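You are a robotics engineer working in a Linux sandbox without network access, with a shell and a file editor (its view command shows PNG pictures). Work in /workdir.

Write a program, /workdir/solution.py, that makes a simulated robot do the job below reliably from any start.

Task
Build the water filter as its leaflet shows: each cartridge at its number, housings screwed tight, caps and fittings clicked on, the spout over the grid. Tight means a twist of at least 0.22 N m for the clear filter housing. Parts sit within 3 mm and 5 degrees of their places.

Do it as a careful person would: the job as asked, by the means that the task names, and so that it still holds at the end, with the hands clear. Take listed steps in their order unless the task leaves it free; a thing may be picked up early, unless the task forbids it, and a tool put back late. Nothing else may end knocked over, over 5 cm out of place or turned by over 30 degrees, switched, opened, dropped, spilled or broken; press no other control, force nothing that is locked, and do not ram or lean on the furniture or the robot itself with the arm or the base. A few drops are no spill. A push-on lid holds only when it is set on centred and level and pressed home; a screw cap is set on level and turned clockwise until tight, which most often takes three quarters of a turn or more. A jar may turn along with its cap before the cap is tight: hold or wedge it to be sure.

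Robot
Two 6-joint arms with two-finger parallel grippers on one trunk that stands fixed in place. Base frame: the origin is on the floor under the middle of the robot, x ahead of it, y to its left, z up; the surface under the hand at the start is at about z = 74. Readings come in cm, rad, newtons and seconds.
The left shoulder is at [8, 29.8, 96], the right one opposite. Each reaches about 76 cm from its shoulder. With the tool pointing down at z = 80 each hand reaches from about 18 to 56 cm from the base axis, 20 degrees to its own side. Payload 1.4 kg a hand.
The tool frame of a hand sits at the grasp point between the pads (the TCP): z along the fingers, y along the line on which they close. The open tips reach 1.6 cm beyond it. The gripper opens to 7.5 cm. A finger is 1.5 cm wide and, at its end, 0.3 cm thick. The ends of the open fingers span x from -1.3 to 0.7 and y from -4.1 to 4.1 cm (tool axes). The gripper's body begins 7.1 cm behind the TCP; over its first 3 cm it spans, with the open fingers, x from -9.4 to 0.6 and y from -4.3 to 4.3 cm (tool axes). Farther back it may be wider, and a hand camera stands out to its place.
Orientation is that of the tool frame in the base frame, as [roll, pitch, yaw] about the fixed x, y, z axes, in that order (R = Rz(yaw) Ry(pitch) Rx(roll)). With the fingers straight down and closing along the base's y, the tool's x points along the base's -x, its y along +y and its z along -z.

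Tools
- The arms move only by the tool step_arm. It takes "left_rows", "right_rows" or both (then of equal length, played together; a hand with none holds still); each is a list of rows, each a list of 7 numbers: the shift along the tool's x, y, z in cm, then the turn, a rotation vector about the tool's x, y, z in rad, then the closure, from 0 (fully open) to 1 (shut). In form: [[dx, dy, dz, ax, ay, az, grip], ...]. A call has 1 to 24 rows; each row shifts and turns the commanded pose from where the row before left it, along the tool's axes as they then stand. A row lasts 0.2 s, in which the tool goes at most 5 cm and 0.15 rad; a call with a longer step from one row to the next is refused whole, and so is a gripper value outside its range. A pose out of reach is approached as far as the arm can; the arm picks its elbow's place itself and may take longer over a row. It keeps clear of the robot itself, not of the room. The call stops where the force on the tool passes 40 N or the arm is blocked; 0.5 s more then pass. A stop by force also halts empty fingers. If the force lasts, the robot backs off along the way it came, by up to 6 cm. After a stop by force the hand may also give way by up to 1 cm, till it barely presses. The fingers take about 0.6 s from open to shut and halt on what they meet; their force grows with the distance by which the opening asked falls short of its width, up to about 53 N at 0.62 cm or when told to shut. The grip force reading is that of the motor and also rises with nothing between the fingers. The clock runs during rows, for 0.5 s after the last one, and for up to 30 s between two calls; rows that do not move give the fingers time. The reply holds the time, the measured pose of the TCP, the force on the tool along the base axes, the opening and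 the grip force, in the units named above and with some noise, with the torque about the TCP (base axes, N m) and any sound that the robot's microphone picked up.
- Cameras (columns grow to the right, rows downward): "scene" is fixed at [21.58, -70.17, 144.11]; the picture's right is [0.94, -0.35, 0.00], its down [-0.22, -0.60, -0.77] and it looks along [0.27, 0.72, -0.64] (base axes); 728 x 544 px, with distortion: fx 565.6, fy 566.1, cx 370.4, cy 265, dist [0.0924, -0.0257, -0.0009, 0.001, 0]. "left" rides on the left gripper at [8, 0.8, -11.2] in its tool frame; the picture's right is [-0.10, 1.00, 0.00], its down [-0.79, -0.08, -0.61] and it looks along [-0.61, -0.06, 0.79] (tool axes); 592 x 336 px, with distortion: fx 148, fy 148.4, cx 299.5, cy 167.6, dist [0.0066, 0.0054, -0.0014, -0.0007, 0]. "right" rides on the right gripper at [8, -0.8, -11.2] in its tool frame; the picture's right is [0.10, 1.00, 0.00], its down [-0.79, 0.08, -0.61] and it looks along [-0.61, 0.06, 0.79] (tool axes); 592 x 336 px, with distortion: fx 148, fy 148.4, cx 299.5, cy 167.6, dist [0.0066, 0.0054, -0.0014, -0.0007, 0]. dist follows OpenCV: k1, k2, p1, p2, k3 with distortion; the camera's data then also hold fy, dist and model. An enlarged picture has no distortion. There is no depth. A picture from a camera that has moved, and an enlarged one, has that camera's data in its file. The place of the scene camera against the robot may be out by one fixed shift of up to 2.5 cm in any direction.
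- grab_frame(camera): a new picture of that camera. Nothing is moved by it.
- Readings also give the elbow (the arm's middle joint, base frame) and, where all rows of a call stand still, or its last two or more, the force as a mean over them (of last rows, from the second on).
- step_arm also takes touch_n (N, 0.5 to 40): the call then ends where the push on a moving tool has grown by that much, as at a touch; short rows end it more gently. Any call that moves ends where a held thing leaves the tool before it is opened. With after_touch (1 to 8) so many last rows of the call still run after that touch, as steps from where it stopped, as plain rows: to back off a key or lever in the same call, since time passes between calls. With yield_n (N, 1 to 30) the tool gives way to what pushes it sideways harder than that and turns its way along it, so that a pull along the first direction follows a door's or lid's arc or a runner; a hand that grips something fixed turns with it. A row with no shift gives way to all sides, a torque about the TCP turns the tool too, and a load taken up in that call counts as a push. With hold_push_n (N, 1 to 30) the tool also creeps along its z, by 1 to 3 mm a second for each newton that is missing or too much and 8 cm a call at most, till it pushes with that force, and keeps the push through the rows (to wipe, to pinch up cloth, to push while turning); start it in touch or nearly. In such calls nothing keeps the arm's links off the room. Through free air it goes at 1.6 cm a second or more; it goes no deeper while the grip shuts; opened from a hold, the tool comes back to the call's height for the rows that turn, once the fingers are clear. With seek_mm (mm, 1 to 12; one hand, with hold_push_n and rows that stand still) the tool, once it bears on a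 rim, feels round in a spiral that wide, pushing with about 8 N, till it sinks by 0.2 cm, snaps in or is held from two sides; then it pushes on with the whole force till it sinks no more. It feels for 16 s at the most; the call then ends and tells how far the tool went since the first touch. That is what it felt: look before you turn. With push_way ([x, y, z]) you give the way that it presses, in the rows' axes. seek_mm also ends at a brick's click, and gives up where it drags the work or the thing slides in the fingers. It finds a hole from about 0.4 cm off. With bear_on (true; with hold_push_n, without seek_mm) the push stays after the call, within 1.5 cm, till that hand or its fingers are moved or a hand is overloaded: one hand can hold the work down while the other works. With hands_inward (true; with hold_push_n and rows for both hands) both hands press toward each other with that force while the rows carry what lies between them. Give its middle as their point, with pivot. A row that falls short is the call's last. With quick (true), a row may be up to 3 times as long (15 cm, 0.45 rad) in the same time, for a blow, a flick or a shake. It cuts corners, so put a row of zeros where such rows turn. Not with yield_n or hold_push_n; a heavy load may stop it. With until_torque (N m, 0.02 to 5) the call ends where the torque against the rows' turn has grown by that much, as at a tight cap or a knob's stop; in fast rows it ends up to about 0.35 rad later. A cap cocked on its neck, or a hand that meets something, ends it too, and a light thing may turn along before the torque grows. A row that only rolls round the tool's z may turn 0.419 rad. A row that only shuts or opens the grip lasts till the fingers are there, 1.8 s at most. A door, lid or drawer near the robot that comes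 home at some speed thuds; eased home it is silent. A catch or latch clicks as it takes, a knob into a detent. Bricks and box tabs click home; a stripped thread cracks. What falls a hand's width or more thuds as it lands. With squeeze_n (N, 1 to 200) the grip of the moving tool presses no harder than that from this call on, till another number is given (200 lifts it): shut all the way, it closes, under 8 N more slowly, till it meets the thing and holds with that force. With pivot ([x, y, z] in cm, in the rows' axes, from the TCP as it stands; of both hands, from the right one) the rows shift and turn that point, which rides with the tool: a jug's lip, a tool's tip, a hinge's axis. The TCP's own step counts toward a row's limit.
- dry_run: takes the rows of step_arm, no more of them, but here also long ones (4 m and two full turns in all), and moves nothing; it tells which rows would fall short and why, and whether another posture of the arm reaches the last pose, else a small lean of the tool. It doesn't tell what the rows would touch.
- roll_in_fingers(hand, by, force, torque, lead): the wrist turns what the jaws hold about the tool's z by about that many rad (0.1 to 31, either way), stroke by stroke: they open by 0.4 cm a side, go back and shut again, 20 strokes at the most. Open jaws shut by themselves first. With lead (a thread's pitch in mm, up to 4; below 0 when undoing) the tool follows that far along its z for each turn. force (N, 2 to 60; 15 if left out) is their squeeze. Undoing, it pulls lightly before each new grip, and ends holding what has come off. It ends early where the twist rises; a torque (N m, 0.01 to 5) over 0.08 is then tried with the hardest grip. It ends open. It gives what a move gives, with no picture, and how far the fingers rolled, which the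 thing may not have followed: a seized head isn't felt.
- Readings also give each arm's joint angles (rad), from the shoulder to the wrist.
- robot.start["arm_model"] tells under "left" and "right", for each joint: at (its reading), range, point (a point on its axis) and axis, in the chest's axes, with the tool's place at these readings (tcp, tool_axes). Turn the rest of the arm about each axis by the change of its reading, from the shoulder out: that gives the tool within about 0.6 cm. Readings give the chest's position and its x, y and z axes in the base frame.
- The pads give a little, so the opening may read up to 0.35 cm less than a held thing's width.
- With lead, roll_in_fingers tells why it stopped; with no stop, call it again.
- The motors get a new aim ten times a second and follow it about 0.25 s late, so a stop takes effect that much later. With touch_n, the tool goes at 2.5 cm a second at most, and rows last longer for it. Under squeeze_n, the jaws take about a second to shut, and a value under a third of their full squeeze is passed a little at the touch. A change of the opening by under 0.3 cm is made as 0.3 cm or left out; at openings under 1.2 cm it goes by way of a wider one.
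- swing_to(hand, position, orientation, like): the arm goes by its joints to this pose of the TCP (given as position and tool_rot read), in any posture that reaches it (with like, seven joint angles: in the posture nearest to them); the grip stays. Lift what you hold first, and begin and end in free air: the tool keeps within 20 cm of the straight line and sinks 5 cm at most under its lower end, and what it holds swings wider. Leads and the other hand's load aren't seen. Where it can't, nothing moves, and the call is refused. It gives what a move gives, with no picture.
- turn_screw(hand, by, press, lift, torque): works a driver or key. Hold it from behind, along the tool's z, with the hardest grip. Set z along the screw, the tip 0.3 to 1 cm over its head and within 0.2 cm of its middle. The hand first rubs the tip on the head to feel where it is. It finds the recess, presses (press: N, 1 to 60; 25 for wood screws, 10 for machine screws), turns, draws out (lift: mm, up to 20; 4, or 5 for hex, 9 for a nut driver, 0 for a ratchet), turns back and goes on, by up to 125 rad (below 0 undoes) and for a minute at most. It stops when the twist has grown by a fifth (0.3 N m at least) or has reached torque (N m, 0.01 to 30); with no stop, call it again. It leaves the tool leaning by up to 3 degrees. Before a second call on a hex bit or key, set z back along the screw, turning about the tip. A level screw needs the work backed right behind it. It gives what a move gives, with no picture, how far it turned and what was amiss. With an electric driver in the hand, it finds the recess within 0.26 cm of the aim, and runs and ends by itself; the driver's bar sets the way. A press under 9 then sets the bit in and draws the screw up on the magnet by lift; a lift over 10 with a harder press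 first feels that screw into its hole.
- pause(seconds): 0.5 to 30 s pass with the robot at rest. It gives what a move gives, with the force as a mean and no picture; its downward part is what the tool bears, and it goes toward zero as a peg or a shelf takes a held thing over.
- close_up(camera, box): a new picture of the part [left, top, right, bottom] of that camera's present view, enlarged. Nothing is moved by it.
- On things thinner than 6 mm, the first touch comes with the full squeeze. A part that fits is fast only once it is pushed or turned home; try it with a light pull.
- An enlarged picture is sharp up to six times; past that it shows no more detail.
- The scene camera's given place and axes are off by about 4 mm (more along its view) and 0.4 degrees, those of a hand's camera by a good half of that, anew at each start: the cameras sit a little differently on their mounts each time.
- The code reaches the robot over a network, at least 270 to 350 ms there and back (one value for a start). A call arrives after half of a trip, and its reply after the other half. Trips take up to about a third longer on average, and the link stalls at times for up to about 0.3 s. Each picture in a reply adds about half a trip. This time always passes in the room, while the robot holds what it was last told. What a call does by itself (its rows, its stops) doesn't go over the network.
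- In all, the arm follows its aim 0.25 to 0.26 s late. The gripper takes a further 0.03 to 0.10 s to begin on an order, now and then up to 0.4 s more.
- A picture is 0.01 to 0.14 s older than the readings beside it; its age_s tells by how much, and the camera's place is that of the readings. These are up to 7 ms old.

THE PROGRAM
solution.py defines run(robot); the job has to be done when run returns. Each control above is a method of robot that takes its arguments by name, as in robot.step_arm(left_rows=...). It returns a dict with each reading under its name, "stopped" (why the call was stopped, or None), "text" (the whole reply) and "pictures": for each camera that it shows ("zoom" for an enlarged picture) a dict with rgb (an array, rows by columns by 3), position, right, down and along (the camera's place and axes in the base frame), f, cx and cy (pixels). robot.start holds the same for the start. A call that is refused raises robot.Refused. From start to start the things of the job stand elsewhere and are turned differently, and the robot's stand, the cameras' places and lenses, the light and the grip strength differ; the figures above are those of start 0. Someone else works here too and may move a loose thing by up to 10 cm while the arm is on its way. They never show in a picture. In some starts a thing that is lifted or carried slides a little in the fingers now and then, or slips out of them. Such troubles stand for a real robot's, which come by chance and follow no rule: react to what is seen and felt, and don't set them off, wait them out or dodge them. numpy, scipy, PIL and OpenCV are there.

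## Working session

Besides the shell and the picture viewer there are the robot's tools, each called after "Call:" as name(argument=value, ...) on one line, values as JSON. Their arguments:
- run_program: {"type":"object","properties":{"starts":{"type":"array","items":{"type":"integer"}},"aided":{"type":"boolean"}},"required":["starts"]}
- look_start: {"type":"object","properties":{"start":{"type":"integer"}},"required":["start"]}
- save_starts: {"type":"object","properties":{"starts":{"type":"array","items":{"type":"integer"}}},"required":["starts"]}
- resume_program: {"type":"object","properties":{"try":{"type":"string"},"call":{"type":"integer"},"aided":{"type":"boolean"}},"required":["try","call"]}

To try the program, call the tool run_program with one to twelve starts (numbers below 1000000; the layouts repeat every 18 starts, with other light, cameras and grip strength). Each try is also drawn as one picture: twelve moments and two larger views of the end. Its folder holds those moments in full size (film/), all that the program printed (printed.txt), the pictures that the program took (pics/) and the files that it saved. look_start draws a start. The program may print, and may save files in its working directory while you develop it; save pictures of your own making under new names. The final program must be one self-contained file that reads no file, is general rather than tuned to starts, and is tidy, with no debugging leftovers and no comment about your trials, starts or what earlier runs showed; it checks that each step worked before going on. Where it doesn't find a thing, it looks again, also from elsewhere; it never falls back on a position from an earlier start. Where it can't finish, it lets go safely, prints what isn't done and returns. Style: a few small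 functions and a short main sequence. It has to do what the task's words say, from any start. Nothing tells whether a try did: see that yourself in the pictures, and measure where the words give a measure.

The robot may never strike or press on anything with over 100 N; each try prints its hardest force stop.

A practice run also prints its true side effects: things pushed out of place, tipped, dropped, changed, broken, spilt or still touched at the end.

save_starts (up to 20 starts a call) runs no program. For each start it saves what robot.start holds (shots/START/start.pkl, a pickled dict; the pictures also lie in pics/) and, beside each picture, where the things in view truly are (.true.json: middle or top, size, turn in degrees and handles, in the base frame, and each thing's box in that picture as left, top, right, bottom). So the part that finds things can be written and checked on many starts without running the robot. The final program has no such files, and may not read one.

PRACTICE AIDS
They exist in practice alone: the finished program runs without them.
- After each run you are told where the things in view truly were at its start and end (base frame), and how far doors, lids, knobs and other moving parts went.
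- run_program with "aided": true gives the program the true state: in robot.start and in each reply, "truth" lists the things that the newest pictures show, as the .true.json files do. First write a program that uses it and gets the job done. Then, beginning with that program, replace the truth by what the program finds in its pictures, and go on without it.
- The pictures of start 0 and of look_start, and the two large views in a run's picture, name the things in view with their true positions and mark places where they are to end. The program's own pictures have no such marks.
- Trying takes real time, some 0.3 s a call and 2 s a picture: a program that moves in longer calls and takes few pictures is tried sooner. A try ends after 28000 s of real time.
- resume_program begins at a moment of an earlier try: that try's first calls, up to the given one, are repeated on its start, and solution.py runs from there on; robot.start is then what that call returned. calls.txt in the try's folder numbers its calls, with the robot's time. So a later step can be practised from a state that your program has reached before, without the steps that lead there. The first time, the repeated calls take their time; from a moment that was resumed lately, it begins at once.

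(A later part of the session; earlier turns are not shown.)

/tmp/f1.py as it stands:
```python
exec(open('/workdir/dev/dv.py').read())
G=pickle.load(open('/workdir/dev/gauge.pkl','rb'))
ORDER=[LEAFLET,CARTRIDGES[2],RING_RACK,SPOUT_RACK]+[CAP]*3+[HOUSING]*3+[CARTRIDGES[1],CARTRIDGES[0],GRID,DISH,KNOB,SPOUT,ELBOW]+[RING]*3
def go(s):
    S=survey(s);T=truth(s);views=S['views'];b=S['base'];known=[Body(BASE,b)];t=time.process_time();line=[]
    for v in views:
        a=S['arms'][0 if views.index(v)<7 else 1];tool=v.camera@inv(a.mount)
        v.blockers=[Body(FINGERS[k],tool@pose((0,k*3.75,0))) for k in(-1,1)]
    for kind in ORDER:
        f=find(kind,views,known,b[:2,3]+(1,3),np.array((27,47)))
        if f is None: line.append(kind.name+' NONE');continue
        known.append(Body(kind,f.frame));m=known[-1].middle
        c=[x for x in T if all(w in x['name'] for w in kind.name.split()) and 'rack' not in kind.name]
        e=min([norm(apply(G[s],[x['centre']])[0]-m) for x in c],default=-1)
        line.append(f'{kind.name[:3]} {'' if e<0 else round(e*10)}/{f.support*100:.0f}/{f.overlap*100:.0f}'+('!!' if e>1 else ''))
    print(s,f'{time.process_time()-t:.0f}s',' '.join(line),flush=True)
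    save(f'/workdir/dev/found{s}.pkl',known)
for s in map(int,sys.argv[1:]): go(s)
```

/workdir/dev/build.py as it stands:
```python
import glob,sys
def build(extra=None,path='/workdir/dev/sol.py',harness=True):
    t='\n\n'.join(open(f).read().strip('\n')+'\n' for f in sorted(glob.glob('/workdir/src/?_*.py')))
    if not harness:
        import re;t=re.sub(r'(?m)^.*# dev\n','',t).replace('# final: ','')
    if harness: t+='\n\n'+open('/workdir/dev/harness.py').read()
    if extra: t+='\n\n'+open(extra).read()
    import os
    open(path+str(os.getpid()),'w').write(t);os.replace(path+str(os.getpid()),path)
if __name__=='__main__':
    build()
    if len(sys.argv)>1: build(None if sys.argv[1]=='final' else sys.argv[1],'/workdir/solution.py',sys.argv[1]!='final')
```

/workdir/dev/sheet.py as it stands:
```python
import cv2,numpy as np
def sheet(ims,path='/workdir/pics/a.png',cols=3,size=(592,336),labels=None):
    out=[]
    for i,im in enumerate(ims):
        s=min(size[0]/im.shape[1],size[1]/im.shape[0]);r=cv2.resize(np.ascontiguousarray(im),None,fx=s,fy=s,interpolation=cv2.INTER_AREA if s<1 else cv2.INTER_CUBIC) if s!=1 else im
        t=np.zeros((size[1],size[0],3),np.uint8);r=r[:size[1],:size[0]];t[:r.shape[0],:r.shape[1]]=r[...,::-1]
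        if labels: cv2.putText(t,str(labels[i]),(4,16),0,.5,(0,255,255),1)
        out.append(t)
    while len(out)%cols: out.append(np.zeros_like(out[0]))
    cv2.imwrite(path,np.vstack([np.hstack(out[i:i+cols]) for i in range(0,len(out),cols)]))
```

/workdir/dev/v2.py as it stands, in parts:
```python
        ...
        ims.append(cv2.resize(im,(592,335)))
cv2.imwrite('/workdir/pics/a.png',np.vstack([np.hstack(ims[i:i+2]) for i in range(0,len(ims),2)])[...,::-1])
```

View /workdir/runs/041_start102/film.png

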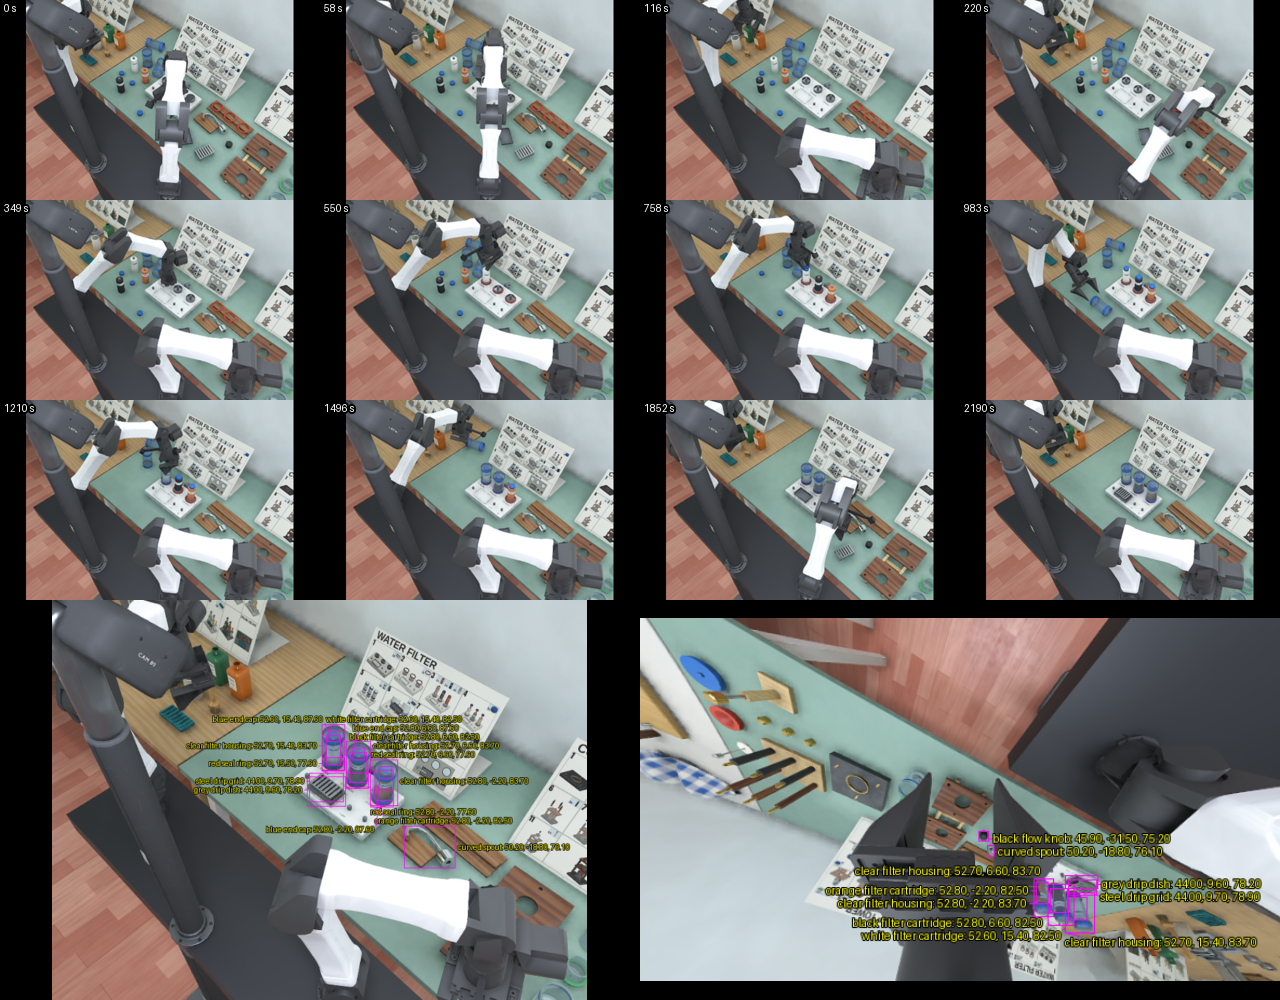

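View /workdir/runs/041_start103/film.png

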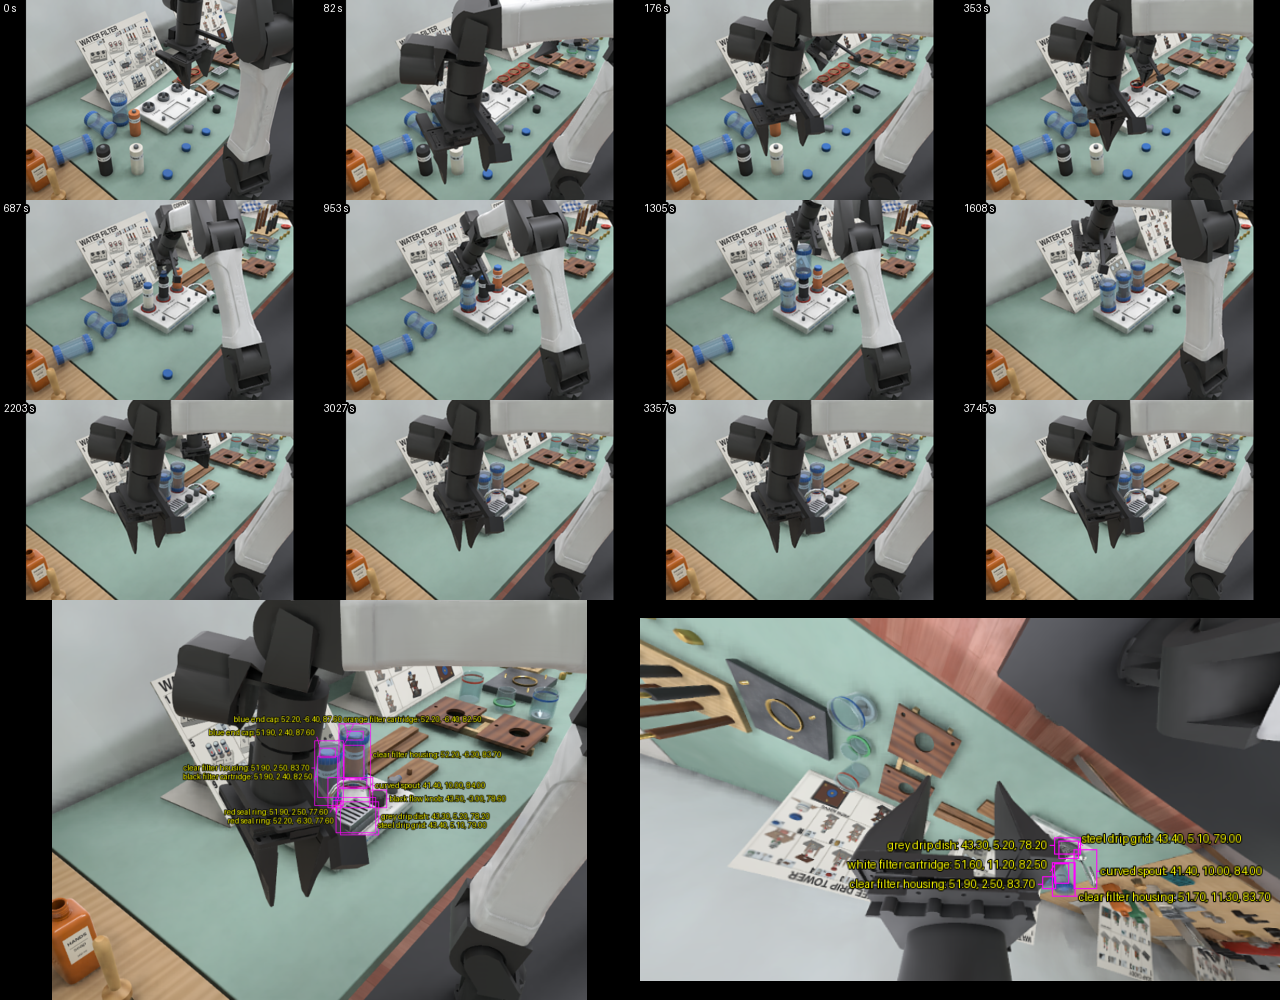

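```bash
cd /workdir; cat dev/show.py; cat dev/f1.py; cat dev/dv.py; ls runs/041_start102/pics | head -20; cat runs/041_start102/pics/997_zoom.json; awk '$4=="close_up"{printf "%s ",$1}' runs/041_start102/calls.txt | cut -c1-700
```

```text
import sys,cv2,glob
sys.path.insert(0,'/workdir/dev');from sheet import sheet
d='/workdir/runs/'+sys.argv[1]
ids=[]
for a in sys.argv[2].split(','): ids+=list(range(int(a.split('-')[0]),int(a.split('-')[-1])+1))
w=int(sys.argv[3]) if len(sys.argv)>3 else 400
ims=[cv2.imread(f'{d}/shot{i:03d}.jpg') for i in ids];sheet([i[...,::-1] for i in ims if i is not None],cols=min(len(ims),1600//w),size=(w,int(w*.568)))
exec(open('/workdir/dev/dv.py').read())
def go(s):
    S=survey(s);T=truth(s if isinstance(s,int) else int(s.split('start')[1]));views=S['views'];b=S['base'];known=[Body(BASE,b)];t=time.process_time();line=[];E=[]
    for kind in STOCK:
        f=find(kind,views,known,b[:2,3]+(1,3),np.array((27,47)))
        known.append(Body(kind,f.frame));m=known[-1].middle
        c=[np.array(x['centre'])-m for x in T if all(w in x['name'] for w in kind.name.split()) and 'rack' not in kind.name]
        E.append((kind,f,m,min(c,key=norm) if c else None))
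    good=[(m,e) for _,_,m,e in E if e is not None and norm(e)<3];A=np.array([np.r_[m[:2],1] for m,e in good]);X=np.linalg.lstsq(A,np.array([e for m,e in good]),rcond=None)[0]
    for kind,f,m,e in E:
        e=-1 if e is None else norm(e-np.r_[m[:2],1]@X)
        line.append(f"{kind.name[:3]} {'' if e<0 else round(e*10)}/{f.support*100:.0f}/{f.overlap*100:.0f}"+('!!' if e>1 or f.support<.4 else ''))
    print(s,f'{time.process_time()-t:.0f}s',' '.join(line),flush=True)
    save(f'/workdir/dev/found{s}.pkl',known)
for s in sys.argv[1:]: go(int(s) if s.isdigit() else s)
import os;os.environ["OMP_NUM_THREADS"]=os.environ["OPENBLAS_NUM_THREADS"]="1"
import sys,pickle,json,time;sys.path.insert(0,'/workdir/dev')
import build as _b;_b.build()
from sol import *
from sheet import sheet
np.set_printoptions(precision=3,suppress=True,linewidth=200)
def campose(p):
    T=np.eye(4);u,_,v=np.linalg.svd(np.array([p['right'],p['down'],p['along']]).T);T[:3,:3]=u@v;T[:3,3]=p['position'];return T
def toolof(r,hand):
    T=np.eye(4);T[:3,:3]=Rotation.from_euler('xyz',r[hand+'_tool_rot']).as_matrix();T[:3,3]=r[hand+'_position'];return T
def draw(view,items,z=1,im=None,col=(255,0,255)):
    im=cv2.resize(view.rgb,None,fx=z,fy=z,interpolation=cv2.INTER_CUBIC) if im is None else im
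    for shape,frame in items:
        P,n=view.outline(shape,frame)
        for u in (view.pixels(frame,P)+.5)*z-.5: cv2.circle(im,tuple(int(a) for a in np.round(u*16)),11,col,-1,cv2.LINE_AA,4)
    return im
def truth(s):
    out={}
    for c in('scene','left','right'):
        t=json.load(open(f'/workdir/shots/{s%18}/pics/000_{c}.true.json'));t=t if isinstance(t,list) else t.get('things',t)
        for x in t: out[tuple(x['centre'])]=x
    return list(out.values())
def rundir(s): return f'/workdir/runs/{"009" if s in (0,1,2,4,5,6,7,8) else "010"}_start{s}'
def survey(s):
    if isinstance(s,int):
        S=load(rundir(s)+'/survey.pkl')
        for i,v in enumerate(S['views']):
            tool=v.camera@inv(S['arms'][i>6].mount);v.blockers=[Body(FINGERS[k],tool@pose((0,k*3.75,0))) for k in(-1,1)]
        return S
    import glob
    d='/workdir/runs/'+s;f=sorted(glob.glob(d+'/state*.pkl'),key=lambda f:int(f.split('state')[-1][:-4]))[0];b,n,_=load(f)
    k=sum(1 for l in open(d+'/calls.txt') if 'close_up' in l and int(l.split()[0])<=n);fs=sorted(glob.glob(d+'/pics/*_zoom.json'),key=lambda f:int(f.split('/')[-1].split('_')[0]))[k-14:k];views=[]
    for i,f in enumerate(fs):
        p=json.load(open(f));p['rgb']=cv2.imread(f[:-4]+'png')[...,::-1].copy();a=b.arms[i>6];a.note(campose(p)@inv(a.stated_mount));a.opening=7.5;views.append(View(p,a.camera,a.hand()))
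    return dict(arms=b.arms,base=b.base.frame,views=views)
def ortho(views,x0,x1,y0,y1,z,k=10,how='near'):
    X,Y=np.meshgrid(np.arange(x1,x0,-1/k),np.arange(y1,y0,-1/k),indexing='ij');P=np.dstack([X,Y,X*0+z]);best=np.full(X.shape,-1.);im=np.zeros(X.shape+(3,),np.uint8)
    for v in views:
        at=v.pixels(np.eye(4),P);ok=((at>0)&(at<v.size-1)).all(-1);w=np.where(ok,unit(v.camera[:3,3]-P)[...,2],-2)
        c=sample(v.rgb,at);m=w>best;im[m]=c[m];best[m]=w[m]
    return im
View.table=Camera.table=None;Arm.mishaps=[];Arm.snapped=False
000_left.json
000_left.png
000_right.json
000_right.png
000_scene.json
000_scene.png
011_zoom.json
011_zoom.png
012_zoom.json
012_zoom.png
013_zoom.json
013_zoom.png
014_zoom.json
014_zoom.png
017_zoom.json
017_zoom.png
019_zoom.json
019_zoom.png
022_zoom.json
022_zoom.png
{"position": [44.98, -2.97, 88.13], "right": [-0.9911, -0.1024, -0.0851], "down": [-0.1193, 0.4005, 0.9085], "along": [-0.0589, 0.9106, -0.4091], "f": 552.4, "cx": 277.1, "cy": 317.4, "age_s": 0.075}8 9 10 11 13 15 17 19 21 24 25 26 27 29 31 33 35 37 41 42 44 46 48 50 52 54 56 60 62 64 66 68 70 72 74 76 79 87 88 91 93 97 105 106 108 110 113 118 121 122 123 125 126 127 132 133 134 139 140 148 149 150 153 154 163 164 165 170 171 179 180 181 187 191 193 194 195 197 198 199 206 207 208 211 217 219 220 221 223 224 225 226 231 232 233 234 238 240 244 248 250 251 252 254 255 256 265 266 267 270 271 272 275 276 277 279 281 284 288 290 291 292 294 295 296 302 303 304 307 308 309 312 313 314 316 318 321 326 329 330 331 334 335 336 340 341 342 348 349 350 353 354 355 360 361 362 367 368 369 372 373 374 377 378 379 381 383 386 391 394 395 396 398 399 400 405 406 407 413 414 415 417 419 422 426 428 
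```

```bash
cd /workdir; cat > dev/pv.py <<'E'
# contact sheet of a run's own pictures: python dev/pv.py run first last [width] [cols]
import sys,glob,cv2,json,numpy as np,os
run=sys.argv[1];a,b=int(sys.argv[2]),int(sys.argv[3]);w=int(sys.argv[4]) if len(sys.argv)>4 else 360;cols=int(sys.argv[5]) if len(sys.argv)>5 else 5
fs=sorted((int(os.path.basename(f).split('_')[0]),f) for f in glob.glob(f'/workdir/runs/{run}/pics/*.png'))
ims=[]
for n,f in fs:
    if a<=n<=b:
        im=cv2.resize(cv2.imread(f),(w,w*336//592),interpolation=cv2.INTER_AREA);cv2.putText(im,str(n),(4,18),0,.6,(0,255,255),2);ims.append(im)
while len(ims)%cols: ims.append(ims[0]*0)
cv2.imwrite('/workdir/pics/a.png',np.vstack([np.hstack(ims[i:i+cols]) for i in range(0,len(ims),cols)]));print(len(ims))
E
python dev/pv.py 041_start102 1000 1052 440 4
```

```text
24
```

View /workdir/pics/a.png

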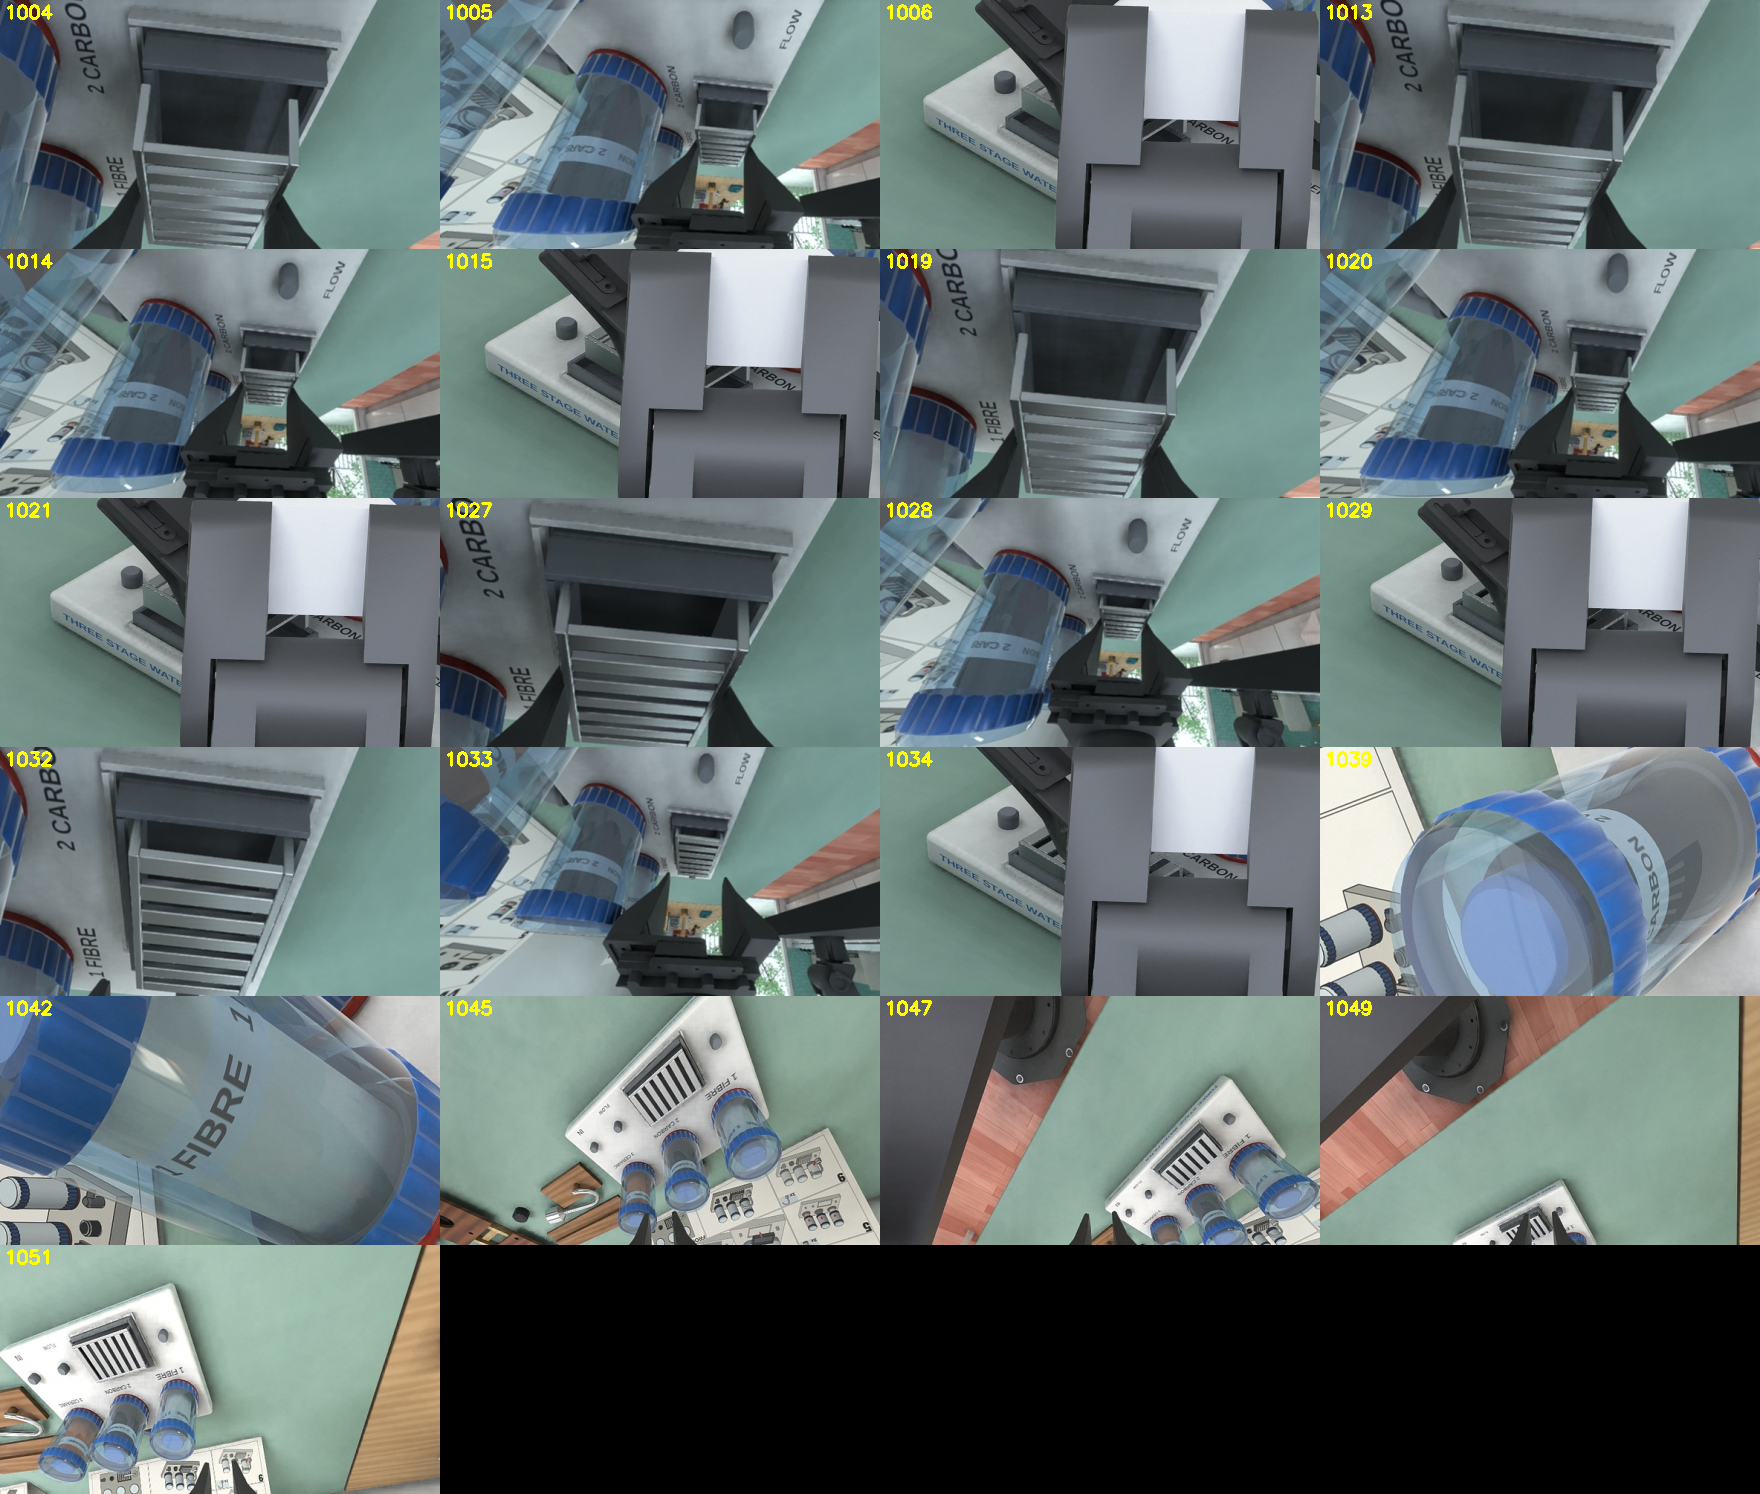

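```bash
cd /workdir; python dev/pv.py 041_start102 48 112 440 4; sed -n 72,100p runs/041_start102/calls.txt; grep -n "room\|stock elbow" runs/*start12/trace.txt runs/*start30/trace.txt runs/*start21/trace.txt runs/*start39/trace.txt runs/*start3/trace.txt 2>/dev/null
```

```text
24
72 144.9 s close_up
73 179.3 s step_arm
74 179.6 s close_up
75 183.6 s step_arm
76 183.9 s close_up
77 188.6 s step_arm
78 192.8 s step_arm
79 193.2 s close_up
80 196.0 s step_arm
81 197.4 s step_arm
82 198.7 s step_arm
83 199.9 s step_arm
84 202.4 s step_arm
85 206.5 s step_arm
86 210.5 s step_arm
87 210.8 s close_up
88 211.4 s close_up
89 216.1 s step_arm
90 219.9 s step_arm
91 220.2 s close_up
92 223.6 s step_arm
93 224.0 s close_up
94 228.3 s step_arm
95 232.4 s step_arm
96 236.4 s step_arm
97 236.8 s close_up
98 239.8 s step_arm
99 241.3 s step_arm
100 242.5 s step_arm
runs/038_start30/trace.txt:21:  stock elbow [59.  8. 75.] up 0.13 0.43 0.57
runs/038_start30/trace.txt:25:  room elbow 4.22 inf
runs/038_start30/trace.txt:31:  room elbow 5.09 inf
runs/038_start30/trace.txt:346:  stock elbow [37. 25. 75.] up 0.03 0.62 0.66
runs/034_start21/trace.txt:23:  stock elbow [52. 13. 75.] up 1.0 0.42 0.54
runs/034_start21/trace.txt:27:  stock elbow [53. 12. 75.] up -0.05 0.46 0.54
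runs/034_start21/trace.txt:28:  room elbow 2.79 inf
runs/037_start39/trace.txt:23:  stock elbow [52. 12. 75.] up 0.01 0.56 0.56
runs/037_start39/trace.txt:27:  room elbow 2.84 inf
runs/030_start3/trace.txt:23:  stock elbow [52. 12. 75.] up -0.02 0.54 0.59
```

View /workdir/pics/a.png

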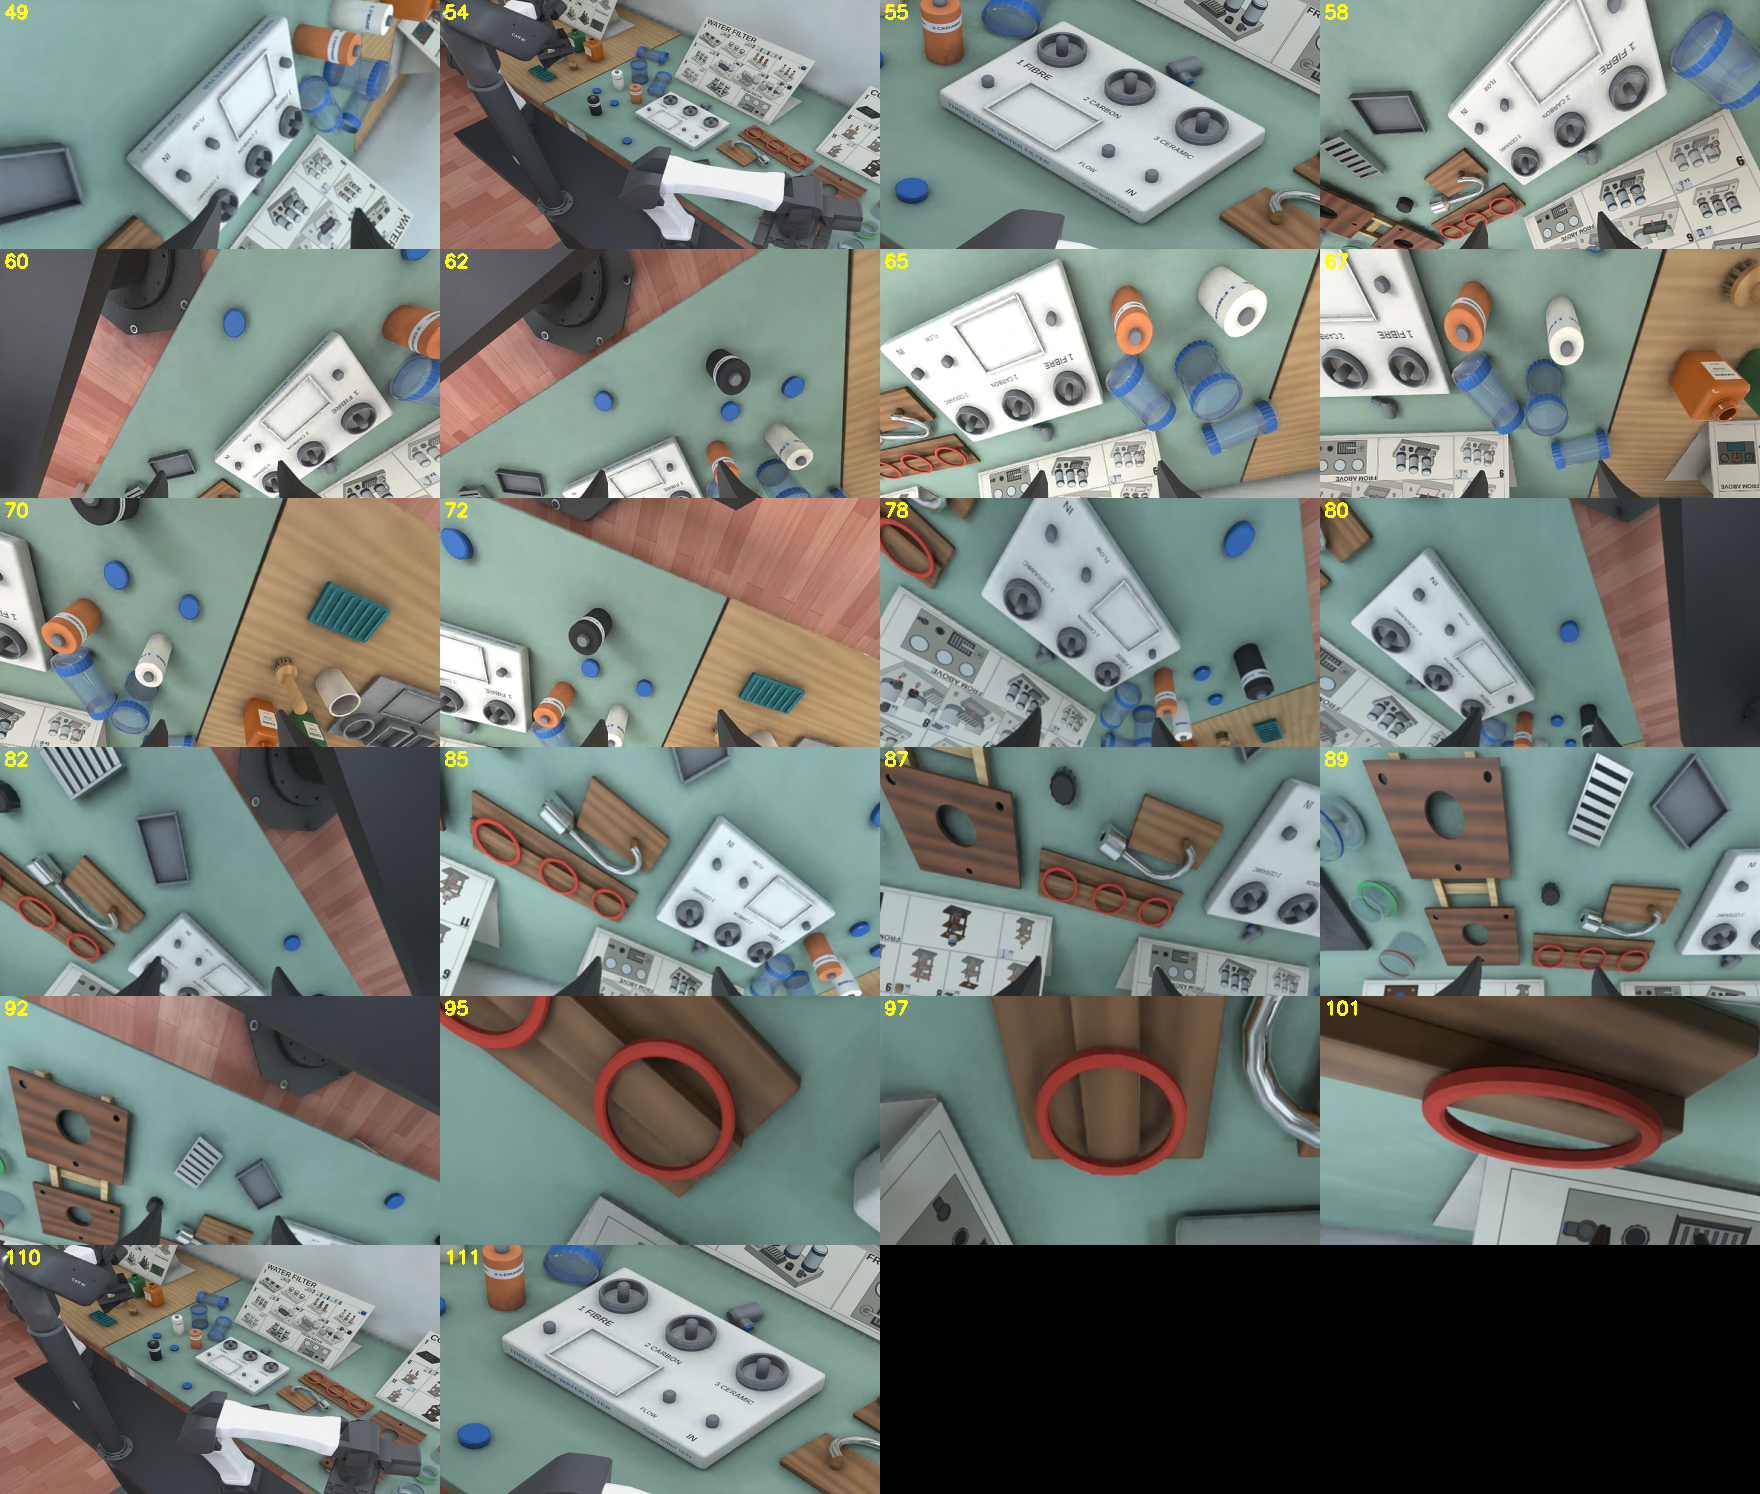

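Call:
save_starts(starts=[100,101,102,103,104,105])

```text
shots/100: start.pkl, pics/000_scene.true.json, pics/000_right.true.json, pics/000_left.true.json
shots/101: start.pkl, pics/000_scene.true.json, pics/000_right.true.json, pics/000_left.true.json
shots/102: start.pkl, pics/000_scene.true.json, pics/000_right.true.json, pics/000_left.true.json
shots/103: start.pkl, pics/000_scene.true.json, pics/000_right.true.json, pics/000_left.true.json
shots/104: start.pkl, pics/000_scene.true.json, pics/000_right.true.json, pics/000_left.true.json
shots/105: start.pkl, pics/000_scene.true.json, pics/000_right.true.json, pics/000_left.true.json
```

```bash
cd /workdir; python - <<'E'
import glob,os
# map call number -> picture number
for run in ('041_start103',):
    calls=[l.split() for l in open(f'runs/{run}/calls.txt')]
    cu=[(int(c[0]),float(c[1])) for c in calls if c[3]=='close_up']
    pics=sorted(int(os.path.basename(f).split('_')[0]) for f in glob.glob(f'runs/{run}/pics/*_zoom.png'))
    print(len(cu),len(pics))
    print([(p,c,t) for p,(c,t) in zip(pics,cu) if t>2050][:170:4])
E
```

```text
760 760
[(1087, 1023, 2052.0), (1098, 1034, 2083.6), (1105, 1040, 2094.2), (1114, 1049, 2110.8), (1120, 1055, 2120.9), (1131, 1066, 2143.7), (1136, 1071, 2152.4), (1145, 1080, 2163.8), (1153, 1088, 2176.4), (1163, 1097, 2208.9), (1174, 1108, 2232.9), (1185, 1119, 2246.4), (1195, 1129, 2268.1), (1199, 1133, 2274.0), (1207, 1141, 2292.5), (1219, 1153, 2320.2), (1227, 1160, 2339.2), (1234, 1167, 2353.0), (1245, 1178, 2374.3), (1251, 1184, 2389.0), (1262, 1195, 2420.9), (1269, 1202, 2430.8), (1274, 1207, 2438.2), (1284, 1216, 2452.8), (1291, 1223, 2465.1), (1298, 1230, 2481.2), (1304, 1236, 2492.4), (1309, 1241, 2504.6), (1314, 1246, 2515.0), (1322, 1254, 2531.1), (1328, 1260, 2543.6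), (1334, 1266, 2556.2), (1343, 1274, 2575.8), (1347, 1278, 2582.4), (1356, 1287, 2609.7), (1364, 1295, 2619.9), (1373, 1304, 2635.0), (1381, 1312, 2645.6), (1390, 1321, 2705.8), (1399, 1329, 2716.3), (1408, 1338, 2731.0), (1416, 1346, 2741.1), (1427, 1357, 2804.7)]
```

```bash
cd /workdir; python dev/pv.py 041_start103 1185 1270 350 5
```

```text
45
```

View /workdir/pics/a.png

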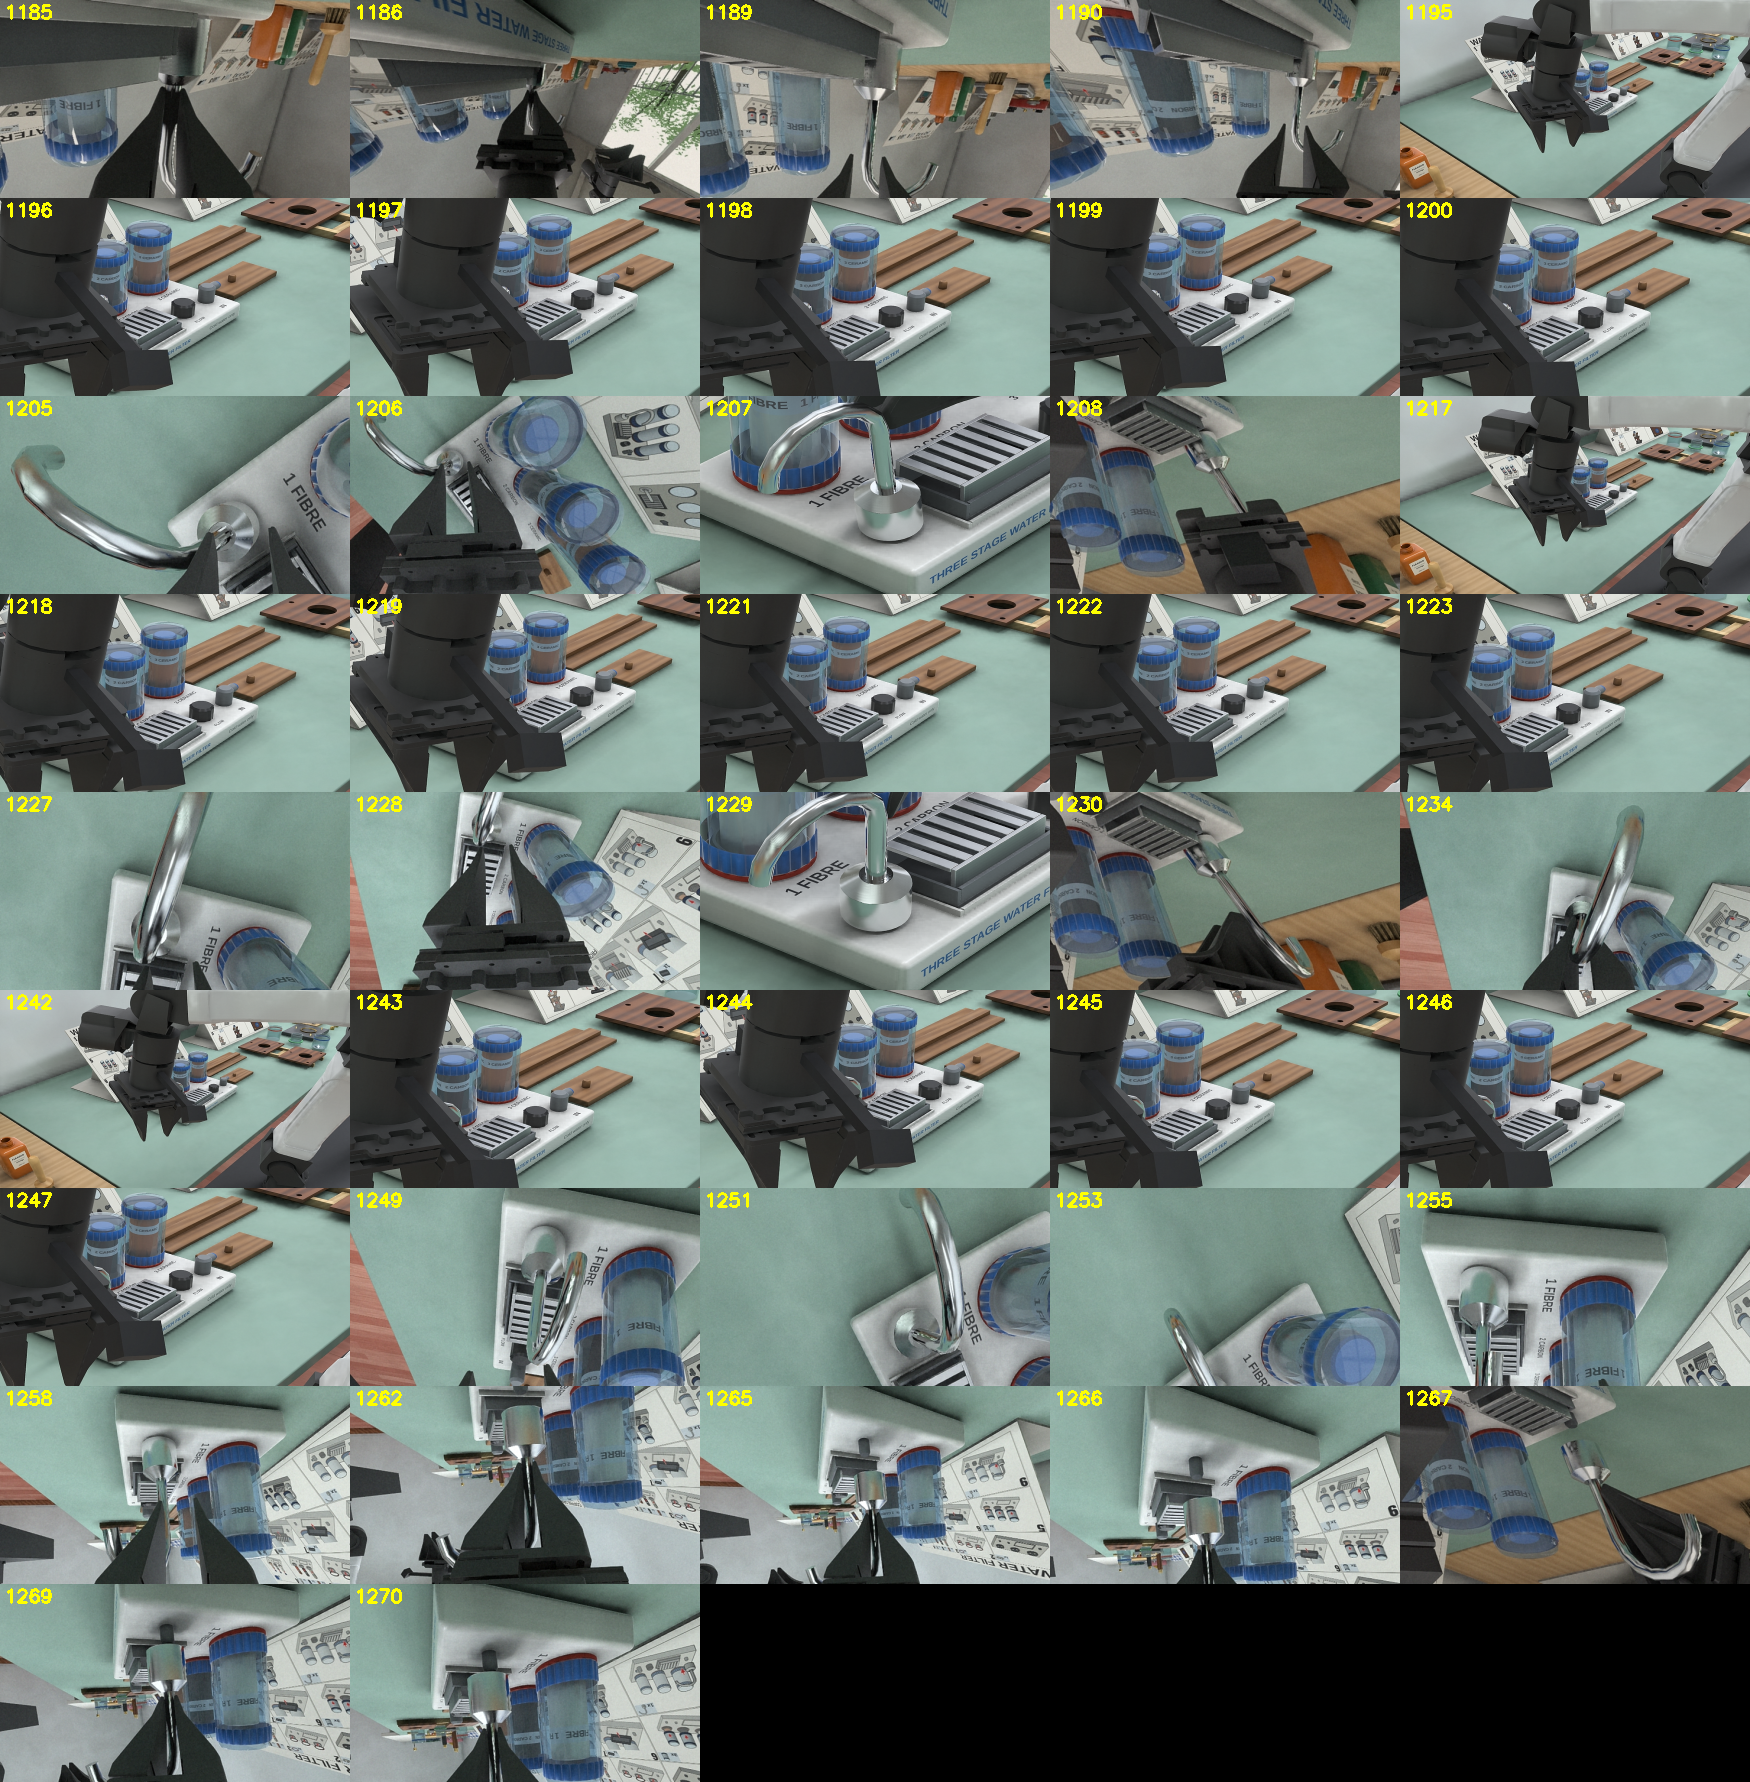

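```bash
cd /workdir; python dev/pv.py 041_start103 1271 1350 350 5; cp pics/a.png pics/b.png; python dev/pv.py 041_start103 1351 1470 290 6
```

```text
50
60
```

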